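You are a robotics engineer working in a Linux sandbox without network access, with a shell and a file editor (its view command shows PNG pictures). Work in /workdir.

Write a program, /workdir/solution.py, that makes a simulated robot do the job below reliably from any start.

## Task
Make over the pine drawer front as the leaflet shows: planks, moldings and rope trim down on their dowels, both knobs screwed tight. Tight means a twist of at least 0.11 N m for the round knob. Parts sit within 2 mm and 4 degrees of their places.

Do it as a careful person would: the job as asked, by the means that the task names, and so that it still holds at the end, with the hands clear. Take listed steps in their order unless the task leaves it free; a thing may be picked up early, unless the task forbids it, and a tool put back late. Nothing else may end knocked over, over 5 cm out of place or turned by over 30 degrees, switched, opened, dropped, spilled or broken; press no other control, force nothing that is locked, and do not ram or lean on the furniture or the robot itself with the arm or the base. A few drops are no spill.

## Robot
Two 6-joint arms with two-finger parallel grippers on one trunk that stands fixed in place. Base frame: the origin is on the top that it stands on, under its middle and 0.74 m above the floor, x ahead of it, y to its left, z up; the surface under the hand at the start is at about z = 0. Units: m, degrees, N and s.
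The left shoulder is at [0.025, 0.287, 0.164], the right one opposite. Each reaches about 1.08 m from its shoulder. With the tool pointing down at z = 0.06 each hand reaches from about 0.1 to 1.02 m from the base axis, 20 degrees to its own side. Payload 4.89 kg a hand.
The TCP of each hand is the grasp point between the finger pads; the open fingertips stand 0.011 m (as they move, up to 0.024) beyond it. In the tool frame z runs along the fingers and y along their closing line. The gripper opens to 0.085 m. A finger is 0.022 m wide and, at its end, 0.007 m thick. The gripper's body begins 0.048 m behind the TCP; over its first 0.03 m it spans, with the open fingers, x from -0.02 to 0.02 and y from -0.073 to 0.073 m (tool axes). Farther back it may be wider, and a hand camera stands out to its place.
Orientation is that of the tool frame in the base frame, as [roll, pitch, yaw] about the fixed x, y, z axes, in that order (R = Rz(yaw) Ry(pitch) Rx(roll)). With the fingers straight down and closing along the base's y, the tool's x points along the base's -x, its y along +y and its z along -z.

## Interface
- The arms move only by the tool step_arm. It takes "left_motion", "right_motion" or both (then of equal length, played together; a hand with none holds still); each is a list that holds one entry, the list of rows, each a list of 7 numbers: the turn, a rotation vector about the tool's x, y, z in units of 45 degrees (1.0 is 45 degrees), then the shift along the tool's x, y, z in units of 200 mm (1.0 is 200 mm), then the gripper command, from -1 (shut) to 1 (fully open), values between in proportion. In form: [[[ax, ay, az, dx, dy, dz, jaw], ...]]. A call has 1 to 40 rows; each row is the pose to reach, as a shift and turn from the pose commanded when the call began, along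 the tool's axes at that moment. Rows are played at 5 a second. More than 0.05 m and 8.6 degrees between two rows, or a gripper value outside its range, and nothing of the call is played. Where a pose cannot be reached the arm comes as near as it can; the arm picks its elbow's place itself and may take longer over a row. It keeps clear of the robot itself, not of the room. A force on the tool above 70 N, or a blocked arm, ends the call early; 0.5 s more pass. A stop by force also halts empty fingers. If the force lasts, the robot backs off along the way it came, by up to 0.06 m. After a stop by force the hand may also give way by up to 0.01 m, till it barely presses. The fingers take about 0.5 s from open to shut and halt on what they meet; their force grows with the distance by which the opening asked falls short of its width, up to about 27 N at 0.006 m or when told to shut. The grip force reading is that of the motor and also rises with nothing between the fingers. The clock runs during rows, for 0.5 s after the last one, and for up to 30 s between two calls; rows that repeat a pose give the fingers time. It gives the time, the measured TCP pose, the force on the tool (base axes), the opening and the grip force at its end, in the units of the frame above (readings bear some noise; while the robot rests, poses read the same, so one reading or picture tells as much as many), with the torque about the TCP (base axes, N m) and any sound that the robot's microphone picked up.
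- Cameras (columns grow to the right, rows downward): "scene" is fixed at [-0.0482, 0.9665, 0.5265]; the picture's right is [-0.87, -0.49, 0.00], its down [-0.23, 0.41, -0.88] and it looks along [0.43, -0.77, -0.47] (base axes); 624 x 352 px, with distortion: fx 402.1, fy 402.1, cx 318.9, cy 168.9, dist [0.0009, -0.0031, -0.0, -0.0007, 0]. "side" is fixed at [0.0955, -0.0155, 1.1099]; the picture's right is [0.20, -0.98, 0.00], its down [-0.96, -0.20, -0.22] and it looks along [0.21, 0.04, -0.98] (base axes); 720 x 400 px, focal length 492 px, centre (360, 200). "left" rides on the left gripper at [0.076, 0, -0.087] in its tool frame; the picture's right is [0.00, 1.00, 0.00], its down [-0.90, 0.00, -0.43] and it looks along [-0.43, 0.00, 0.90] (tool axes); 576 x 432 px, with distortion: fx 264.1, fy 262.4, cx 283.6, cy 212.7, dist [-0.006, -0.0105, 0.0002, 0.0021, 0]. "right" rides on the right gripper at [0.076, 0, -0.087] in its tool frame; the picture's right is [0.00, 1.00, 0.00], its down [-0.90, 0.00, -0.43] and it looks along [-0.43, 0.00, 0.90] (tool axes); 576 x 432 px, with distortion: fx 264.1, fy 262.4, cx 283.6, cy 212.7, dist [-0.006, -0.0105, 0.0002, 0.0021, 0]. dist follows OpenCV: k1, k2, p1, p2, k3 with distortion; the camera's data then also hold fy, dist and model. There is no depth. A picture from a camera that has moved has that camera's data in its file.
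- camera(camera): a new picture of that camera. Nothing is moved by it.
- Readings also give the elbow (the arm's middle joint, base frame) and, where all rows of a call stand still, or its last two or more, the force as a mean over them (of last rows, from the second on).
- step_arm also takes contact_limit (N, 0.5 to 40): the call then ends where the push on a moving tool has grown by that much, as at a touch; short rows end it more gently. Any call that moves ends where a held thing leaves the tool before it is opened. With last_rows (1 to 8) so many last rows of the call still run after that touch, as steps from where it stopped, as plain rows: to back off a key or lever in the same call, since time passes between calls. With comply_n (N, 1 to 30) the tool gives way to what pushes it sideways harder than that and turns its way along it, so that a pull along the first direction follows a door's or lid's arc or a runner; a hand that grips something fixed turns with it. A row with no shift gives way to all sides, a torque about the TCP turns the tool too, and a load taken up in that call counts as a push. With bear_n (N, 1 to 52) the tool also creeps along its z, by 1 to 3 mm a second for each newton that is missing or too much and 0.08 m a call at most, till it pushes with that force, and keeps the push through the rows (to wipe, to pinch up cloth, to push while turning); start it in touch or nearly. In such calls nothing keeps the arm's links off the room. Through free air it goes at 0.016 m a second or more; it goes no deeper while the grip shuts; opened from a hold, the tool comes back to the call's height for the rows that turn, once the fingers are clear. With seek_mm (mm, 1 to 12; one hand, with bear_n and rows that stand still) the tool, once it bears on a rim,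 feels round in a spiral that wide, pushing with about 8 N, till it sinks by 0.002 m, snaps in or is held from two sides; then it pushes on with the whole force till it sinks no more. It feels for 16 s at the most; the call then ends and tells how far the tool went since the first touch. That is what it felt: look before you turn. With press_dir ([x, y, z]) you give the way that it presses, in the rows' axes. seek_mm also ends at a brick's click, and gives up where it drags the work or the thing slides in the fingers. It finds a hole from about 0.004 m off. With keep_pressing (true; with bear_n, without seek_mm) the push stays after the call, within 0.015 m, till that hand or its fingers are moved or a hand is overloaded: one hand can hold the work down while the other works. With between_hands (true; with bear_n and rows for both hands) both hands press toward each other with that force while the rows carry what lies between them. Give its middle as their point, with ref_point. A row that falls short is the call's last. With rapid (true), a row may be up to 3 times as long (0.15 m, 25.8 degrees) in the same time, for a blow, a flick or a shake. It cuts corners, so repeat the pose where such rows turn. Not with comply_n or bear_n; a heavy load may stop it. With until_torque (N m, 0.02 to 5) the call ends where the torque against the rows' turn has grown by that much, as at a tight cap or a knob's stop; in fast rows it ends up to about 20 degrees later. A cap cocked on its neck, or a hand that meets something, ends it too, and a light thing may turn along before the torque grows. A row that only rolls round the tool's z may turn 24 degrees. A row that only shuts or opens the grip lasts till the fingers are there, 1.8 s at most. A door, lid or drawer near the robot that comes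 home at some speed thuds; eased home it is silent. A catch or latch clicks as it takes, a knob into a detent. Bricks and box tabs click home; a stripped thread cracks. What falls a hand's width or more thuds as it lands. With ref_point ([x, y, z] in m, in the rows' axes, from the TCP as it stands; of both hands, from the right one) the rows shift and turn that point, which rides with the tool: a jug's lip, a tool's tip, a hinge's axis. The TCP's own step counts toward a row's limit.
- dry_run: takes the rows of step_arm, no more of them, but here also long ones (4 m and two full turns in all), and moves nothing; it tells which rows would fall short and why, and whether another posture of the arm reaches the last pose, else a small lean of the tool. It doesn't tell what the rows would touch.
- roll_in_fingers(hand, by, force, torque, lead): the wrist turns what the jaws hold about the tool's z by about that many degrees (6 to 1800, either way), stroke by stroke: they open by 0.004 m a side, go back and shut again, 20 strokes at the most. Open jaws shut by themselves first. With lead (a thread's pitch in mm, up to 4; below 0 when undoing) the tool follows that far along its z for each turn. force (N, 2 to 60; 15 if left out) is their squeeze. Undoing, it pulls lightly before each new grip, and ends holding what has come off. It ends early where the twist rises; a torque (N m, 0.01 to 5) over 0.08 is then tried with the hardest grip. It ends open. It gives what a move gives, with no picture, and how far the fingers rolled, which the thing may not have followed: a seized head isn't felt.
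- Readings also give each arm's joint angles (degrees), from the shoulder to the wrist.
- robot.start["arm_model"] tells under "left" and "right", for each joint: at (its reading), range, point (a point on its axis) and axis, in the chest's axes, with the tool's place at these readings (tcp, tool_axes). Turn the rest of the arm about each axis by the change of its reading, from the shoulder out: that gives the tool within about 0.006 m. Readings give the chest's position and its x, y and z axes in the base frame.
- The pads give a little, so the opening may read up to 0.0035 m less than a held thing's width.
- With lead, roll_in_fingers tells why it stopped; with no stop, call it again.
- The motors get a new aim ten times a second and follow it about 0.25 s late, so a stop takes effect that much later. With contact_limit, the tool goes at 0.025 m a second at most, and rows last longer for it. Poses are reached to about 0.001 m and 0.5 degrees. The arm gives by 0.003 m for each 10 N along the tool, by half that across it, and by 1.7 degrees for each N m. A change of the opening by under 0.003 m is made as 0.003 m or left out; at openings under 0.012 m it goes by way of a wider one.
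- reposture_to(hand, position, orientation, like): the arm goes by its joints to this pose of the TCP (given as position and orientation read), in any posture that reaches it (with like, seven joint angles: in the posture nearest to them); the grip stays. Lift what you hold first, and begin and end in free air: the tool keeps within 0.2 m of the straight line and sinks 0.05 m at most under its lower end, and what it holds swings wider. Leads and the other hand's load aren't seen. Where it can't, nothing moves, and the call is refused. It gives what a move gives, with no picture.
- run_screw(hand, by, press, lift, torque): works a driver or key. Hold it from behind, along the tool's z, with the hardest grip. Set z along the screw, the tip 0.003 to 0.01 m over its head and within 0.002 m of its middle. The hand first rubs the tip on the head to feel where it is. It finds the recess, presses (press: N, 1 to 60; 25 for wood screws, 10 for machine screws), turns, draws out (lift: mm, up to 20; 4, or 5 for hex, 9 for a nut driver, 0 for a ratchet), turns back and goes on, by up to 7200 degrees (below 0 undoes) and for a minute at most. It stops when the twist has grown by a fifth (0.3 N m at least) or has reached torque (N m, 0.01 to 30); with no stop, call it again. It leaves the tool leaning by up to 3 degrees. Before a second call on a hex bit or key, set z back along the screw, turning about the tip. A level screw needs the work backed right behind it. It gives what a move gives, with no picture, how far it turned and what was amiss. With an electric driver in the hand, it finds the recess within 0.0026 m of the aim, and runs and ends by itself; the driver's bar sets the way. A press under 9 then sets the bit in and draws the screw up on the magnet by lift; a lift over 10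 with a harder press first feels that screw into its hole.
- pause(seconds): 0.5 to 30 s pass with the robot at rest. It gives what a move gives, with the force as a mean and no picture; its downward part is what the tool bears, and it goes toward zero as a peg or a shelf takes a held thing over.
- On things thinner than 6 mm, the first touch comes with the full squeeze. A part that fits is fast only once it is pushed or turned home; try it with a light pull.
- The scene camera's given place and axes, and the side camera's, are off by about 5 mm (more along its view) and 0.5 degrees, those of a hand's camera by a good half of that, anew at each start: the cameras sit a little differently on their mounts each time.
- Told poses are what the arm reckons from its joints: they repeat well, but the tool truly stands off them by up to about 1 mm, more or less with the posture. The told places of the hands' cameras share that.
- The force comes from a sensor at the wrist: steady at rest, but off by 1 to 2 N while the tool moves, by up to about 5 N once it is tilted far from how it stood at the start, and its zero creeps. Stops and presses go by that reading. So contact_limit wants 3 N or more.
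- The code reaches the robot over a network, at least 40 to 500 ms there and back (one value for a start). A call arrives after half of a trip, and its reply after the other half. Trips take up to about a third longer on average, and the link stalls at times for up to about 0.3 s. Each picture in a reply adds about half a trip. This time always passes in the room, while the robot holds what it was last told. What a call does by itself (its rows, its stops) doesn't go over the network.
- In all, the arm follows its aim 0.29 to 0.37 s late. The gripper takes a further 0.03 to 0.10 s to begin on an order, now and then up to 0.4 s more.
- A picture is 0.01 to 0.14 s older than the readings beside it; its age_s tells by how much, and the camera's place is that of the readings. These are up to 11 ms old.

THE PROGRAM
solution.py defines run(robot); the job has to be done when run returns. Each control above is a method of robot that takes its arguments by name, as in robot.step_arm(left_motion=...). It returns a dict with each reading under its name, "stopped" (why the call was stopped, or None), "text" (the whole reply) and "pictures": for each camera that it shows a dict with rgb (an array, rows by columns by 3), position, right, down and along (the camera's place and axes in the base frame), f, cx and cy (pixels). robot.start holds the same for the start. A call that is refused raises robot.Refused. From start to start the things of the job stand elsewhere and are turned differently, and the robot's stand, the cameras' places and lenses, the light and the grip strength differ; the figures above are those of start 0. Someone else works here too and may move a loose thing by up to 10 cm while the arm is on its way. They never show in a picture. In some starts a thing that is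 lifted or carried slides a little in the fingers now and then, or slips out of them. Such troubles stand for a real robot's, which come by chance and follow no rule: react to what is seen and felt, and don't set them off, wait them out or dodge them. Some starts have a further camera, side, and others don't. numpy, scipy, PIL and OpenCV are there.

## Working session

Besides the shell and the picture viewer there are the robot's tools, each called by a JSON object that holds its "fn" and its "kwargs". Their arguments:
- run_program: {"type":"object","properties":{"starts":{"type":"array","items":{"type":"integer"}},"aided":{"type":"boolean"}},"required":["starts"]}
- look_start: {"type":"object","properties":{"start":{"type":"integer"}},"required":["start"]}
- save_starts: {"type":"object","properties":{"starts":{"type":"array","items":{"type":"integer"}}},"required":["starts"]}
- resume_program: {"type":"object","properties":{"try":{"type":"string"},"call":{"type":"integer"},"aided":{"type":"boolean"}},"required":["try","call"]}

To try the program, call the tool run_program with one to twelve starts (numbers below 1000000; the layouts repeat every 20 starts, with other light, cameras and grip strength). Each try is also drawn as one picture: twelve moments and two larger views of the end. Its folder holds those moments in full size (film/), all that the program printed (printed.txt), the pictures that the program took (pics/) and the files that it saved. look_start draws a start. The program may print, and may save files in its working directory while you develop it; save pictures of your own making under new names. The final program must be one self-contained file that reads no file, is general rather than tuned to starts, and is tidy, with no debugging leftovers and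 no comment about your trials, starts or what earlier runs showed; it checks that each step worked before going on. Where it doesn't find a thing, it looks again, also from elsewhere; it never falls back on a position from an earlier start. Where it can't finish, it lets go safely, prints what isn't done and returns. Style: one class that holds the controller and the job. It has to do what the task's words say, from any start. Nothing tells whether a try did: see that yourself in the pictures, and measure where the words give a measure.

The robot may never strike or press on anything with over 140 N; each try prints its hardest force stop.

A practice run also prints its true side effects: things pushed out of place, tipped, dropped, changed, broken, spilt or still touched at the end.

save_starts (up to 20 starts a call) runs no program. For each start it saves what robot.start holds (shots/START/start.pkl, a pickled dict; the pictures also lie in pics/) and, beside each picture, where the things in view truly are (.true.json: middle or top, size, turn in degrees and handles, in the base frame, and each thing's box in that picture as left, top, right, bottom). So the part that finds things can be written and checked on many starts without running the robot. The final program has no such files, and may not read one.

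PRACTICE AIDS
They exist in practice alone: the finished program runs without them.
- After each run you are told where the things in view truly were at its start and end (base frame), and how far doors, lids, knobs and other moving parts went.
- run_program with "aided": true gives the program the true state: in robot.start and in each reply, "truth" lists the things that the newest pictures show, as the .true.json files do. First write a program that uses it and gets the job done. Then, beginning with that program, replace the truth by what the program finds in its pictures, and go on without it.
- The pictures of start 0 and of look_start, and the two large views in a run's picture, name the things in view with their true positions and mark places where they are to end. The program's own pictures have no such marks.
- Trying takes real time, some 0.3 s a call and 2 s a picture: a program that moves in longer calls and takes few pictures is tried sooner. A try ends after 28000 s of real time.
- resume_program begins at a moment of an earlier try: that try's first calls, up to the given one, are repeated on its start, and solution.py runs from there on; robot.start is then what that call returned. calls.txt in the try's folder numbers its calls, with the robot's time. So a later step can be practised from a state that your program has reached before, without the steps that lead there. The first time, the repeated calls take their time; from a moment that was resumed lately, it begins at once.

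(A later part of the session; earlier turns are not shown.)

```bash
cd /workdir/dev && ls -la && cat mk.sh && cat a_vision.py
```

```text
total 392
drwxr-xr-x 2 agent agent  4096 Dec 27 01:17 .
drwxr-xr-x 7 agent agent  4096 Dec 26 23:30 ..
-rw-r--r-- 1 agent agent 30227 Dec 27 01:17 a_vision.py
-rw-r--r-- 1 agent agent 26513 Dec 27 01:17 a_vision_v1.py
-rw-r--r-- 1 agent agent 24858 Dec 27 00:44 b_job.py
-rw-r--r-- 1 agent agent 24858 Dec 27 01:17 b_job_v1.py
-rw-r--r-- 1 agent agent  8696 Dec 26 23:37 ba_left.pkl
-rw-r--r-- 1 agent agent  8480 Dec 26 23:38 ba_right.pkl
-rw-r--r-- 1 agent agent  2129 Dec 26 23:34 base.py
-rw-r--r-- 1 agent agent  4451 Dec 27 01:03 c_log.py
-rw-r--r-- 1 agent agent 13083 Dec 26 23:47 ctl0.py
-rw-r--r-- 1 agent agent  1513 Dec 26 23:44 dbg.py
-rw-r--r-- 1 agent agent  1902 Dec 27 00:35 dbg2.py
-rw-r--r-- 1 agent agent  1201 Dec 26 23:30 ex1.py
-rw-r--r-- 1 agent agent  2450 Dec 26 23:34 ex2.py
-rw-r--r-- 1 agent agent  1729 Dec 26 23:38 ex3.py
-rw-r--r-- 1 agent agent  1616 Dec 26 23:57 ex4.py
-rw-r--r-- 1 agent agent  3383 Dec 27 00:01 ex5.py
-rw-r--r-- 1 agent agent  2335 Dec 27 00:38 ex6.py
-rw-r--r-- 1 agent agent  4485 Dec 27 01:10 ex7.py
-rw-r--r-- 1 agent agent 51371 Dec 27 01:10 final.py
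-rwxr-xr-x 1 agent agent   306 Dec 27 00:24 mk.sh
-rw-r--r-- 1 agent agent   683 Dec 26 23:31 mont.py
-rw-r--r-- 1 agent agent   457 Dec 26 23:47 mt6.pkl
-rw-r--r-- 1 agent agent   481 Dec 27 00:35 show.py
-rw-r--r-- 1 agent agent   533 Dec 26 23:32 t1.py
-rw-r--r-- 1 agent agent  1752 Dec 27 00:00 t10.py
-rw-r--r-- 1 agent agent  1080 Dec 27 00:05 t11.py
-rw-r--r-- 1 agent agent  1907 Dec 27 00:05 t12.py
-rw-r--r-- 1 agent agent  1011 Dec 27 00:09 t13.py
-rw-r--r-- 1 agent agent  1780 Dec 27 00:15 t14.py
-rw-r--r-- 1 agent agent  1885 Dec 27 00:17 t15.py
-rw-r--r-- 1 agent agent   675 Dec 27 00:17 t16.py
-rw-r--r-- 1 agent agent  1033 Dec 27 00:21 t17.py
-rw-r--r-- 1 agent agent   524 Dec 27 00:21 t18.py
-rw-r--r-- 1 agent agent  1291 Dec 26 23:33 t2.py
-rw-r--r-- 1 agent agent   699 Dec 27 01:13 t20.py
-rw-r--r-- 1 agent agent   989 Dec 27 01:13 t21.py
-rw-r--r-- 1 agent agent  1474 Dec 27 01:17 t22.py
-rw-r--r-- 1 agent agent   972 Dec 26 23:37 t3.py
-rw-r--r-- 1 agent agent  2492 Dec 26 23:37 t4.py
-rw-r--r-- 1 agent agent  1335 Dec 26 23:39 t5.py
-rw-r--r-- 1 agent agent   517 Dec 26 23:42 t6.py
-rw-r--r-- 1 agent agent  1460 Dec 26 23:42 t7.py
-rw-r--r-- 1 agent agent  1328 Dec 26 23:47 t8.py
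-rw-r--r-- 1 agent agent   491 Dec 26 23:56 t9.py
-rw-r--r-- 1 agent agent 17340 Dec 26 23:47 v_core.py
-rw-r--r-- 1 agent agent  3388 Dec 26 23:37 vis.py
#!/bin/bash
cd /workdir/dev
cat a_vision.py b_job.py > final.py
if [ "$1" = final ]; then cp final.py ../solution.py; else cat final.py c_log.py > ../solution.py; fi
python3 -c "import ast;ast.parse(open('../solution.py').read())" && awk 'length>120{print FILENAME": "FNR" long"}' final.py; wc -l final.py
"""Makes over the pine drawer front: planks, moldings, rope trim and knobs.

The hands' cameras chart the work board and measure each part by its outline. A part is set over
its pins, lowered by touch and pressed home; a knob is stood on its stud and screwed to a torque.
Whenever a check fails, the part is laid aside, the board is charted anew and the step is repeated.

A pose is [x, y, z, roll, pitch, yaw] in metres and degrees. A thing has its origin in the middle
of its underside and x along its length. A hand with no roll, pitch or yaw points straight down,
with its camera toward the robot.
"""
import math
from types import SimpleNamespace

import cv2
import numpy as np
from scipy.optimize import differential_evolution
from scipy.spatial.transform import Rotation

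# ---------------------------------------------------------------- the kit

BOARD_TOP = 0.009
DOWEL = ((0.003, 0.0), (0.003, 0.0055), (0.0018, 0.008))   # (radius, height) of foot, shoulder and tip
STUD = ((0.003, 0.012), (0.003, 0.0192), (0.0023, 0.020))   # the part that stands above the planks
MOLDING = [(-0.011, 0), (-0.011, 0.014), (-0.009, 0.0162), (-0.006, 0.017), (0.006, 0.0157),
           (0.011, 0.0135), (0.011, 0)]
ROPE = [(-0.007, 0), (-0.007, 0.011), (-0.003, 0.0152), (0, 0.016), (0.003, 0.0152), (0.007, 0.011), (0.007, 0)]
TWIST = 0.0108   # distance between the rope's strands
KNOB_HEAD = [(0.0115, 0.0215), (0.018, 0.0235), (0.018, 0.0285), (0.013, 0.033), (0.004, 0.035)]
KNOB_FOOT = [(0.011, 0), (0.011, 0.002), (0.0075, 0.008)]
KNOB_NECK = [(0.0075, 0.008), (0.0085, 0.0215)]


def prism(length, profile, mitred=False):
    """Corners of a bar with this (y, z) profile; a mitred bar has its long edge on the -y side."""
    edge = min(y for y, _ in profile)
    return np.array([(side * (length / 2 - mitred * (y - edge)), y, z) for y, z in profile for side in (-1, 1)])


def block(length, width, height):
    return prism(length, [(side * width / 2, z) for side in (-1, 1) for z in (0, height)])


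def ring(radius, height, count=24):
    angle = np.linspace(0, 2 * np.pi, count, endpoint=False)
    return np.c_[radius * np.cos(angle), radius * np.sin(angle), np.full(count, height)]


def turned(profile):
    return np.vstack([ring(radius, height) for radius, height in profile])


def kind_of(bodies, tint, span=0.0, grip=0.0, entry=0.0, mitred=False):
    """A kind of thing, made of convex bodies.

    Its holes lie at +-span. grip is how far above its underside the fingertips take it; entry is how
    high above its seat it may stop, still held, as a finger meets the neighbouring part.
    """
    length, width, height = np.ptp(np.vstack(bodies), axis=0)
    return SimpleNamespace(bodies=bodies, length=length, width=width, height=height, tint=tint, span=span,
                           grip=grip, entry=entry, mitred=mitred)


KINDS = {
    'front': kind_of([block(0.3396, 0.1656, 0.0177)], 'pine'),
    'dark plank': kind_of([block(0.295, 0.0343, 0.012)], 'plank', 0.115, 0.004, 0.0035),
    'drilled plank': kind_of([block(0.295, 0.0343, 0.012)], 'plank', 0.085, 0.005, 0.010),
    'long molding': kind_of([prism(0.339, MOLDING, True)], 'grey', 0.100, 0.009, 0.0056, True),
    'short molding': kind_of([prism(0.149, MOLDING, True)], 'grey', 0.035, 0.009, 0.0056, True),
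    'rope trim': kind_of([prism(0.340, ROPE)], 'grey', 0.060, 0.004, 0.0155),
    'knob': kind_of([turned(KNOB_HEAD), turned(KNOB_NECK), turned(KNOB_FOOT)], 'grey', grip=0.020),
}
FACE = 0.018   # height of the drawer front's face


def place_of(name, x, y, yaw, outward, pin=DOWEL, z=FACE):
    """A place on the drawer front, with the way away from its neighbours and the shape of its pins."""
    return SimpleNamespace(name=name, kind=KINDS[name], pose=np.array([x, y, z, 0, 0, yaw]),
                           outward=np.array([*outward, 0]), pin=pin)


PLACES = [   # in the leaflet's order
    place_of('dark plank', 0, 0.0433, 0, (0, 1)),
    place_of('dark plank', 0, -0.0273, 0, (0, -1)),
    place_of('drilled plank', 0, 0.008, 0, (0, 1), STUD),
    place_of('long molding', 0, 0.072, 180, (0, 1)),
    place_of('long molding', 0, -0.056, 0, (0, -1)),
    place_of('short molding', -0.159, 0.008, -90, (-1, 0)),
    place_of('short molding', 0.159, 0.008, 90, (1, 0)),
    place_of('rope trim', 0, -0.0756, 0, (0, -1)),
    place_of('knob', -0.085, 0.008, 0, (0, 0), STUD, z=FACE + 0.012),
    place_of('knob', 0.085, 0.008, 0, (0, 0), STUD, z=FACE + 0.012),
]

# Kinds that look alike on the chart, with their footprint; the first of two bears a mark.
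FAMILIES = [
    (('drilled plank', 'dark plank'), 0.295, 0.034),
    (('rope trim', 'long molding'), 0.325, 0.018),
    (('short molding',), 0.127, 0.022),
    (('knob',), 0.028, 0.028),
]

# Colours, as (log red - log blue, log green - the mean of both); glare draws them toward grey.
TINTS = {
    'board': [(-0.08, 0.14), (0.05, 0.135)],
    'table': [(0.46, 0.07), (0.3, 0.065)],
    'pine': [(0.95, 0.055), (0.75, 0.01)],
    'plank': [(0.04, -0.04), (0.25, -0.075), (0.5, -0.1), (0.85, -0.06)],
    'grey': [(0.0, 0.008), (0.0, 0.04)],
}


# ---------------------------------------------------------------- geometry

def matrix(pose):
    frame = np.eye(4)
    frame[:3, :3] = Rotation.from_euler('xyz', pose[3:], degrees=True).as_matrix()
    frame[:3, 3] = pose[:3]
    return frame


def pose_of(frame):
    return np.r_[frame[:3, 3], Rotation.from_matrix(frame[:3, :3]).as_euler('xyz', degrees=True)]


def carry(frame, points):
    return np.asarray(points, float) @ frame[:3, :3].T + frame[:3, 3]


def wrap(angle, period=360.0):
    return (angle + period / 2) % period - period / 2


def shifted(pose, x=0.0, y=0.0, z=0.0, roll=0.0, pitch=0.0, yaw=0.0):
    """The pose moved along its level axes, and turned."""
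    cos, sin = math.cos(math.radians(pose[5])), math.sin(math.radians(pose[5]))
    return np.add(pose, [x * cos - y * sin, x * sin + y * cos, z, roll, pitch, yaw])


def backed(pose, distance):
    """The pose moved along its own z."""
    return np.r_[carry(matrix(pose), [0, 0, distance]), pose[3:]]


def at_height(pose, z):
    return np.r_[pose[:2], z, pose[3:]]


def bodies_at(kind, pose):
    frame = matrix(pose)
    return [carry(frame, body) for body in kind.bodies]


def gap(pose, length, width, points):
    """Distance, seen from above, from a rectangle to points; negative inside it."""
    cos, sin = math.cos(math.radians(pose[5])), math.sin(math.radians(pose[5]))
    local = (np.asarray(points)[..., :2] - pose[:2]) @ np.array([[cos, -sin], [sin, cos]])
    beyond = np.abs(local) - [length / 2, width / 2]
    return np.linalg.norm(np.maximum(beyond, 0), axis=-1) + np.minimum(beyond.max(-1), 0)


def pins_of(place):
    """Feet and shapes of a place's pins, in the drawer front's frame."""
    return [(shifted(place.pose, x)[:3], place.pin) for x in (-place.kind.span, place.kind.span)]


def fingertip(opening):
    """How far the fingertips stand beyond the TCP; the fingers swing on an arc."""
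    return math.sqrt(0.05715 ** 2 - (opening / 2 - 0.0062) ** 2) - 0.03305


def gripper_blocks(opening):
    """Convex pieces, in the tool frame, that hide what lies behind them from the hand's camera."""
    tip, half = fingertip(opening), opening / 2
    pieces = [[(x, y, z) for x in (-0.019, 0.019) for y in (-0.04, 0.04) for z in (-0.075, -0.05)]]
    for side in (-1, 1):
        pad = [(half, tip), (half + 0.013, tip), (half + 0.018, tip - 0.04), (half, tip - 0.04)]
        links = [(half + 0.004, tip - 0.036), (half + 0.034, tip - 0.038), (0.072, -0.075), (0.01, -0.075)]
        pieces.append([(x, side * y, z) for x in (-0.012, 0.012) for y, z in pad])
        pieces.append([(x, side * y, z) for x in (-0.016, 0.016) for y, z in links])
    return [np.array(piece) for piece in pieces]


# ---------------------------------------------------------------- pictures

def camera_frame(picture):
    frame = np.eye(4)
    frame[:3, :3] = Rotation.from_matrix(np.c_[picture['right'], picture['down'], picture['along']]).as_matrix()
    frame[:3, 3] = picture['position']
    return frame


def balanced(rgb):
    """The picture with its colour cast taken out, going by the green work board."""
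    image = rgb.astype(np.float32)
    red, green, blue = np.log(cv2.blur(image, (5, 5))[::3, ::3] + 2).transpose(2, 0, 1)
    board = (green - (red + blue) / 2 > 0.085) & (green - red > 0.06) & (green > math.log(30))
    if board.sum() > 300:
        image *= np.exp([np.median((green - red)[board]) - 0.18, 0, np.median((green - blue)[board]) - 0.11],
                        dtype=np.float32)
    return image


def make_view(picture, hand, tool, mount, opening):
    """A picture of a hand's camera, placed by the hand's pose and the camera's mount."""
    view = SimpleNamespace(image=balanced(picture['rgb']), hand=hand, tool=tool, camera=tool @ mount,
                           fx=picture['f'], fy=picture.get('fy', picture['f']), cx=picture['cx'], cy=picture['cy'],
                           dist=np.asarray(picture.get('dist', np.zeros(5)), float))
    view.gripper = cover(view, [carry(tool, piece) for piece in gripper_blocks(opening)], 4)
    return view


def project(view, points):
    """Pixels of points in the base frame."""
    local = (np.asarray(points, float) - view.camera[:3, 3]) @ view.camera[:3, :3]
    depth = np.maximum(local[..., 2], 0.004)
    x, y = local[..., 0] / depth, local[..., 1] / depth
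    k1, k2, p1, p2, k3 = view.dist
    r = np.minimum(x * x + y * y, 2.5)
    gain = 1 + r * (k1 + r * (k2 + r * k3))
    near = r < 2.5
    return np.stack([view.fx * (x * gain + near * (2 * p1 * x * y + p2 * (r + 2 * x * x))) + view.cx,
                     view.fy * (y * gain + near * (2 * p2 * x * y + p1 * (r + 2 * y * y))) + view.cy], -1)


def on_plane(view, pixel, height):
    """The point at this height that a pixel shows."""
    lens = np.array([[view.fx, 0, view.cx], [0, view.fy, view.cy], [0, 0, 1]])
    ray = view.camera[:3, :3] @ np.r_[cv2.undistortPoints(np.array([[pixel]], float), lens, view.dist)[0, 0], 1]
    return view.camera[:3, 3] + ray * (height - view.camera[2, 3]) / ray[2]


def sample(image, pixels, method=cv2.INTER_LINEAR):
    pixels = np.asarray(pixels, np.float32)
    return cv2.remap(image, pixels[..., 0], pixels[..., 1], method, borderMode=cv2.BORDER_REPLICATE)


def greenness(image):
    """Positive on the work board, about zero on grey and negative on wood."""
    return image[..., 1] - 0.7 * image[..., 0] - 0.3 * image[..., 2]


def cover(view, pieces, margin=0):
    """Mask of the pixels that these convex pieces cover."""
    mask = np.zeros(view.image.shape[:2], np.uint8)
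    for piece in pieces:
        hull = cv2.convexHull(np.clip(project(view, piece), -8000, 8000).round().astype(np.int32))
        cv2.fillConvexPoly(mask, hull, 1)
    if margin:
        mask = cv2.dilate(mask, cv2.getStructuringElement(cv2.MORPH_ELLIPSE, (2 * margin + 1,) * 2))
    return mask.view(bool)


def in_sight(hidden, pixels, border=3):
    height, width = hidden.shape
    col, row = np.moveaxis(np.round(pixels).astype(int), -1, 0)
    inside = (col >= border) & (col < width - border) & (row >= border) & (row < height - border)
    return inside & ~hidden[np.clip(row, 0, height - 1), np.clip(col, 0, width - 1)]


# ---------------------------------------------------------------- measuring a pose

def outline(view, corners, frame):
    """Points on the outline of a convex body (its own frame), their pixels, outward normals and runs."""
    pixels = project(view, carry(frame, corners))
    first = cv2.convexHull(pixels.astype(np.float32), returnPoints=False)[:, 0]
    runs = corners[np.roll(first, -1)] - corners[first]
    lengths = np.minimum(np.linalg.norm(pixels[np.roll(first, -1)] - pixels[first], axis=1), 1500)
    lengths[np.linalg.norm(runs, axis=1) < 0.05] *= 2   # short sides are few, so they are sampled densely
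    marks = np.interp(np.arange(1.5, lengths.sum(), 3), np.r_[0, np.cumsum(lengths)], np.arange(len(first) + 1))
    side = np.minimum(marks.astype(int), len(first) - 1)
    points = corners[first[side]] + (marks - side)[:, None] * runs[side]
    runs = runs[side] / (np.linalg.norm(runs[side], axis=1, keepdims=True) + 1e-12)
< truncated lines 328-375 >
...c_[np.ones(len(pixels)), pixels - pixels.mean(0)])[0]
    shift = np.zeros(2)
    for span, step in ((reach, 1.0), (0.75, 0.25), (0.2, 0.1)):
        grid = np.arange(-span, span + 1e-6, step)
        shifts = np.stack(np.meshgrid(grid, grid), -1).reshape(-1, 2) + shift
        seen = sample(view.image, pixels[None] + shifts[:, None], cv2.INTER_CUBIC).astype(float).transpose(0, 2, 1)
        total = (seen ** 2).sum((1, 2))
        left_over = [total - ((seen @ basis) ** 2).sum((1, 2)) for basis in (with_pin, without)]
        match = 1 - left_over[0] / (left_over[1] + 1)
        shift = shifts[np.argmax(match)]
    return project(view, carry(frame, [0, 0, shape[2][1]])) + shift, match.max()


def observe(view, frame, bodies, pins, hiders, reach):
    """Measures the outline of convex bodies, and the pins that ride on the same frame.

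    Each row holds a point of the frame, the pixel where it was seen, the direction in which that
    pixel counts, a weight (0: not found) and what it is: a side (0), an end (-1, 1) or a pin (2).
    With pins, the bodies are the drawer front's, and only upper edges against the board count.
    """
    hidden = view.gripper | cover(view, hiders, 3)
    rows = [np.zeros((0, 9))]
    for index, corners in enumerate(bodies):
        points, at, normals, runs = outline(view, corners, frame)
        keep = in_sight(hidden, at)
        if keep.any() and len(bodies) > 1:
            others = [carry(frame, body) for other, body in enumerate(bodies) if other != index]
            keep &= in_sight(cover(view, others, 1), at + 2 * normals)
        if pins:
            keep &= points[:, 2] > corners[:, 2].min() + 0.7 * np.ptp(corners[:, 2])
        if keep.any():
            offset, strength, on_board = find_edges(view, at[keep], normals[keep], reach)
            weight = np.where(strength > 0.018, np.minimum(strength / 0.05, 1), 0)
            end = np.sign(points[keep, 0]) * (np.abs(runs[keep, 0]) < 0.9)
            found = np.c_[points[keep], at[keep] + offset[:, None] * normals[keep], normals[keep], weight, end]
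            rows.append(found[on_board] if pins else found)
    for foot, shape in pins if reach <= 4 else ():
        pin = frame @ matrix(np.r_[foot, 0, 0, 0])
        around = project(view, carry(pin, np.vstack([ring(0.004, height, 6) for _, height in shape])))
        taller = [carry(frame, body) for body in bodies if body[:, 2].max() > FACE + shape[0][1] + 0.002]
        if in_sight(hidden, around, 4).all() and in_sight(cover(view, taller), around).all():
            pixel, match = find_pin(view, pin, shape, reach)
            rows += [np.r_[foot + [0, 0, shape[2][1]], pixel, way, 12 * (match > 0.75), 2][None] for way in np.eye(2)]
    return np.vstack(rows)


def misses(view, frame, rows):
    return ((project(view, carry(frame, rows[:, :3])) - rows[:, 3:5]) * rows[:, 5:7]).sum(1)


def robust_solve(residuals, start, spread, weights, scales):
    """Least squares that sheds outliers; spread is how far each value may stray from zero (0: fixed)."""
    values = np.array(start, float)
    free = np.flatnonzero(spread)
    unit = np.asarray(spread, float)[free]
    for scale in scales:
        error = residuals(values)
        slopes = np.array([(residuals(values + np.eye(len(values))[k] * u * 1e-3) - error) / 1e-3
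                           for k, u in zip(free, unit)]).T
        weight = weights / (1 + (error / scale) ** 2) ** 2
        normal = slopes.T @ (slopes * weight[:, None]) + np.eye(len(free))
        values[free] -= unit * np.linalg.solve(normal, slopes.T @ (error * weight) + values[free] / unit)
    doubt = np.zeros(len(values))
    doubt[free] = unit * np.sqrt(np.diag(np.linalg.inv(normal)))
    return values, doubt


def fit_pose(views, guess, bodies, spread, reaches=(12, 6, 3, 2), pins=(), hiders=()):
    """Refines a pose so that the thing's outline and pins fall where the pictures show them.

    Gives the pose, its change from the guess and its doubt (both along the guess's level axes), the
    share of the outline that fits, that share at the worse end, and how many pins fit.
    """
    change, spread = np.zeros(7), np.r_[spread, 0.7]   # the last value is how many pixels thinner it looks
    for reach in reaches:
        frame = matrix(shifted(guess, *change[:6]))
        seen = [(view, observe(view, frame, bodies, pins, hiders, reach)) for view in views]
        weights, labels = np.vstack([rows for _, rows in seen])[:, 7:].T
        if np.count_nonzero(weights) < 10:
            return SimpleNamespace(pose=np.array(guess), change=np.zeros(6), doubt=spread[:6], share=0.0, ends=0.0,
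                                   pins=0, seen=seen)

        def residuals(values):
            trial = matrix(shifted(guess, *values[:6]))
            return np.concatenate([misses(view, trial, rows) for view, rows in seen]) - values[6] * (labels != 2)
        change, doubt = robust_solve(residuals, change, spread, weights, [2 * reach, reach, reach / 2, reach / 2])
    close = (np.abs(residuals(change)) < 1.8) & (weights > 0)

    def share(among):
        return close[among].sum() / max(among.sum(), 1)
    return SimpleNamespace(pose=shifted(guess, *change[:6]), change=change[:6], doubt=doubt[:6], bias=change[6],
                           share=share(labels != 2), ends=min(share(labels == -1), share(labels == 1)),
                           pins=int(close[labels == 2].reshape(-1, 2).all(1).sum()), seen=seen)


ALL_PINS = [pin for place in PLACES if place.kind.span for pin in pins_of(place)]


def fit_bare_front(view, guess):
    """Pose of the bare drawer front in one picture, whichever way round it lies."""
    fits = [fit_pose([view], shifted(guess, yaw=turn), KINDS['front'].bodies, (0.01, 0.01, 0.006, 0.5, 0.5, 3),
                     (16, 8, 4, 2), ALL_PINS) for turn in (0, 180)]
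    return max(fits, key=lambda fit: fit.pins)


def fit_mount(fits, told):
    """How a hand's camera sits on its mount, from several views of the bare drawer front.

    Gives the mount, the drawer front's pose, and the share of what was seen that fits in the worst view.
    """
    seen = [fit.seen[0] for fit in fits]
    front = np.r_[fits[0].pose[:2], BOARD_TOP, 0, 0, fits[0].pose[5]]

    def residuals(values):
        for view, _ in seen:
            view.camera = view.tool @ told @ matrix(values[:6])
        return [misses(view, matrix(shifted(front, *values[6:])), rows) for view, rows in seen]
    spread = [0.003, 0.003, 0.006, 0.3, 0.3, 0.3, 0.02, 0.02, 0.001, 0.1, 0.1, 5]
    weights = 0.05 * np.concatenate([rows[:, 7] for _, rows in seen])
    values, _ = robust_solve(lambda trial: np.concatenate(residuals(trial)), np.zeros(12), spread, weights,
                             [30, 15, 8, 4, 2, 1.5, 1.5, 1.5])
    worst = min(np.sum(np.abs(error) < 1.2) / max(len(error), 1) for error in residuals(values))
    return told @ matrix(values[:6]), shifted(front, *values[6:8], yaw=values[11]), worst


# ---------------------------------------------------------------- the chart of the work board

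CELL = 0.002
GRID = np.stack(np.meshgrid(np.arange(0.04, 0.72, CELL), np.arange(-0.60, 0.72, CELL), indexing='ij'), -1)


def tints_in(view, known=(), trust=0.0):
    """How likely each pixel shows each tint; at most trust where a known (tint, body) accounts for it."""
    red, green, blue = np.moveaxis(np.log(cv2.GaussianBlur(view.image, (0, 0), 0.8) + 3), -1, 0)
    misfit = np.dstack([np.min([((red - blue - warm) / 0.13) ** 2 + ((green - (red + blue) / 2 - lush) / 0.022) ** 2
                                for warm, lush in samples], 0) for samples in TINTS.values()])
    odds = np.exp((misfit.min(2, keepdims=True) - misfit) / 2)
    odds /= odds.sum(2, keepdims=True)
    for index, tint in enumerate(TINTS):
        explained = cover(view, [body for its_tint, body in known if its_tint == tint], 2)
        odds[explained, index] = np.minimum(odds[explained, index], trust)
    return odds


def blend(views, images, points, normal=(0, 0, 1)):
    """What the views' images show on a sheet of points, mostly from those that face it squarely; 0 if none does."""
    total, weights = 0, 0
    for view, image in zip(views, images):
        pixels = project(view, points)
        rays = view.camera[:3, 3] - points
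        weight = in_sight(view.gripper, pixels) * np.maximum(rays @ normal / np.linalg.norm(rays, axis=-1), 0) ** 40
        total, weights = total + weight[..., None] * sample(image, pixels), weights + weight
    return total / np.maximum(weights, 1e-20)[..., None]


def chart(views, height, known=()):
    """For each tint, how likely each cell of the grid shows it at this height."""
    points = np.dstack([GRID, np.full(GRID.shape[:2], height)])
    layers = blend(views, [tints_in(view, known, 0.25) for view in views], points).astype(np.float32)
    return dict(zip(TINTS, np.moveaxis(layers, -1, 0)))


def find_board(views):
    """The work board's rectangle, with a mask of the big things round it (leaflet, walls), or None."""
    tints = chart(views, BOARD_TOP)
    green = cv2.morphologyEx((tints['board'] > 0.7).astype(np.uint8), cv2.MORPH_OPEN, np.ones((7, 7)))
    if green.sum() < 5000:
        return None
    (x, y), (length, width), yaw = cv2.minAreaRect(GRID[green > 0].astype(np.float32))
    pose = np.array([x, y, BOARD_TOP, 0, 0, yaw])
    beyond = gap(pose, length, width, GRID)
    other = ((tints['table'] + tints['pine'] < 0.5) & (beyond > 0.008)).astype(np.uint8)
    _, labels, stats, _ = cv2.connectedComponentsWithStats(cv2.morphologyEx(other, cv2.MORPH_OPEN, np.ones((3, 3))))
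    big = (stats[:, cv2.CC_STAT_AREA] * CELL ** 2 > 0.016)[labels] & (labels > 0)
    return SimpleNamespace(pose=pose, length=length, width=width,
                           foreign=cv2.dilate(big.astype(np.uint8), np.ones((5, 5))).astype(bool) | (beyond > 0.16))


def find_footprints(layers, length, width, count):
    """Up to count level rectangles (score, pose) with much of a layer under them and little round them.

    layers holds a layer for each height that the rectangles may lie at.
    """
    half = int((math.hypot(length, width) / 2 + 0.02) / CELL)
    offsets = np.stack(np.mgrid[-half:half + 1, -half:half + 1], -1) * CELL
    scores, heights, yaws = np.zeros((3, *GRID.shape[:2]))
    for yaw in np.arange(0, 180 if length > width else 1, 0.5 / length):
        pose = np.array([0, 0, 0, 0, 0, yaw])
        distance = gap(pose, length, width, offsets)
        band = (distance > 0.004) & (distance < 0.012)
        ends = band & (gap(pose, 1.0, width, offsets) < 0)
        kernel = np.float32((distance < 0) / np.sum(distance < 0) - 0.5 * band / band.sum() - 0.25 * ends / ends.sum())
        for height, layer in layers.items():
            score = cv2.filter2D(np.float32(layer), -1, kernel, borderType=cv2.BORDER_CONSTANT)
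            yaws[score > scores], heights[score > scores] = yaw, height
            scores = np.maximum(scores, score)
    found = []
    while len(found) < count and scores.max() > 0.27:
        cell = np.unravel_index(np.argmax(scores), scores.shape)
        pose = np.r_[GRID[cell], heights[cell], 0, 0, yaws[cell]]
        found.append((scores[cell], pose))
        scores[(gap(pose, 1.9 * length, 1.7 * width, GRID) < 0) & (np.abs(wrap(yaws - pose[5], 180)) < 20)] = 0
    return found


def find_room(bare, board, kind, near):
    """The level pose, close to near, that leaves a thing of this kind the most bare board round it."""
    clearance = CELL * cv2.distanceTransform(np.uint8(bare), cv2.DIST_L2, 5)
    clearance[gap(board.pose, board.length, board.width, GRID) > 0] = -1
    shape = np.ones((round(0.95 * kind.length / CELL), round((kind.width + 0.03) / CELL)), np.uint8)
    spots = []
    for yaw in (0, 90):
        room = np.minimum(cv2.erode(clearance, shape.T if yaw else shape), 0.02)
        score = room - 0.015 * np.linalg.norm(GRID - near[:2], axis=2)
        cell = np.unravel_index(np.argmax(score), score.shape)
        spots.append((score[cell], [*GRID[cell], BOARD_TOP, 0, 0, yaw]))
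    return np.array(max(spots)[1])


# ---------------------------------------------------------------- telling what a part is and how it lies

def ripple_on(views, pose, kind):
    """Small light and dark spots along the middle of a bar's top, and how far along it each column lies."""
    along, across = np.arange(-0.145, 0.145, 0.001), np.arange(-0.004, 0.0041, 0.001)
    sheet = np.dstack([*np.meshgrid(along, across), np.full((len(across), len(along)), kind.height - 0.0005)])
    frame = matrix(pose)
    shade = blend(views, [view.image for view in views], carry(frame, sheet), frame[:3, 2]).sum(2)
    seen = cv2.erode(np.uint8(shade > 0), np.ones((9, 27)))
    shade = np.log(shade + 10)
    return seen * (cv2.GaussianBlur(shade, (0, 0), 1.0) - cv2.blur(shade, (25, 1))), along


def holes_on(views, pose, kind):
    """How clearly a bar's top shows holes where this kind has them (1: just so)."""
    ripple, along = ripple_on(views, pose, kind)
    return np.mean([np.abs(ripple[:, np.abs(along - x) < 0.007]).max() for x in (-kind.span, kind.span)]) / 0.3


def twist_on(views, pose, kind):
    """How clearly a bar's top shows the rope's twist (1: just so)."""
    ripple, along = ripple_on(views, pose, kind)
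    waves = np.hypot(*[cv2.blur(ripple * wave(2 * np.pi * along / TWIST), (43, 1)) for wave in (np.cos, np.sin)])
    return np.median(waves, 1).max() / 0.012


def name_of(views, pose, names):
    """Which kind of its family an upright bar is."""
    mark = twist_on if names[0] == 'rope trim' else holes_on
    return names[0] if len(names) == 1 or mark(views, pose, KINDS[names[0]]) > 1 else names[1]


def overturned(pose, kind):
    """The pose of a bar that fills the same space with its top and underside changed over."""
    return pose_of(matrix(pose) @ matrix([0, 0, kind.height, 0, 180, 0]))


def search_pose(views, guess, kind, known):
    """The pose near the guess, turned any way, whose silhouettes hold the most of the kind's tint.

    Gives by how many pixels that outweighs the rest, and the pose.
    """
    layers = [(tints_in(view, known, 0.45)[..., list(TINTS).index(kind.tint)] - 0.47) * ~view.gripper for view in views]

    def pose_at(values):
        return backed(shifted(at_height(guess, 0), *values), -kind.height / 2)

    def cost(values):
        bodies = bodies_at(kind, pose_at(values))
        return -sum(layer[cover(view, bodies)].sum() for view, layer in zip(views, layers))
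    roll, pitch, yaw = (180, 18, 8) if kind.span else (1, 180, 90)
    bounds = [(-0.01 - kind.length / 5, 0.01 + kind.length / 5), (-0.02, 0.02), (0.005, 0.07),
              (-roll, roll), (-pitch, pitch), (-yaw, yaw)]
    best = min((differential_evolution(cost, bounds, popsize=7, maxiter=70, tol=0.002, seed=seed, polish=False)
                for seed in range(2)), key=lambda result: result.fun)
    return -best.fun, pose_at(best.x)
```

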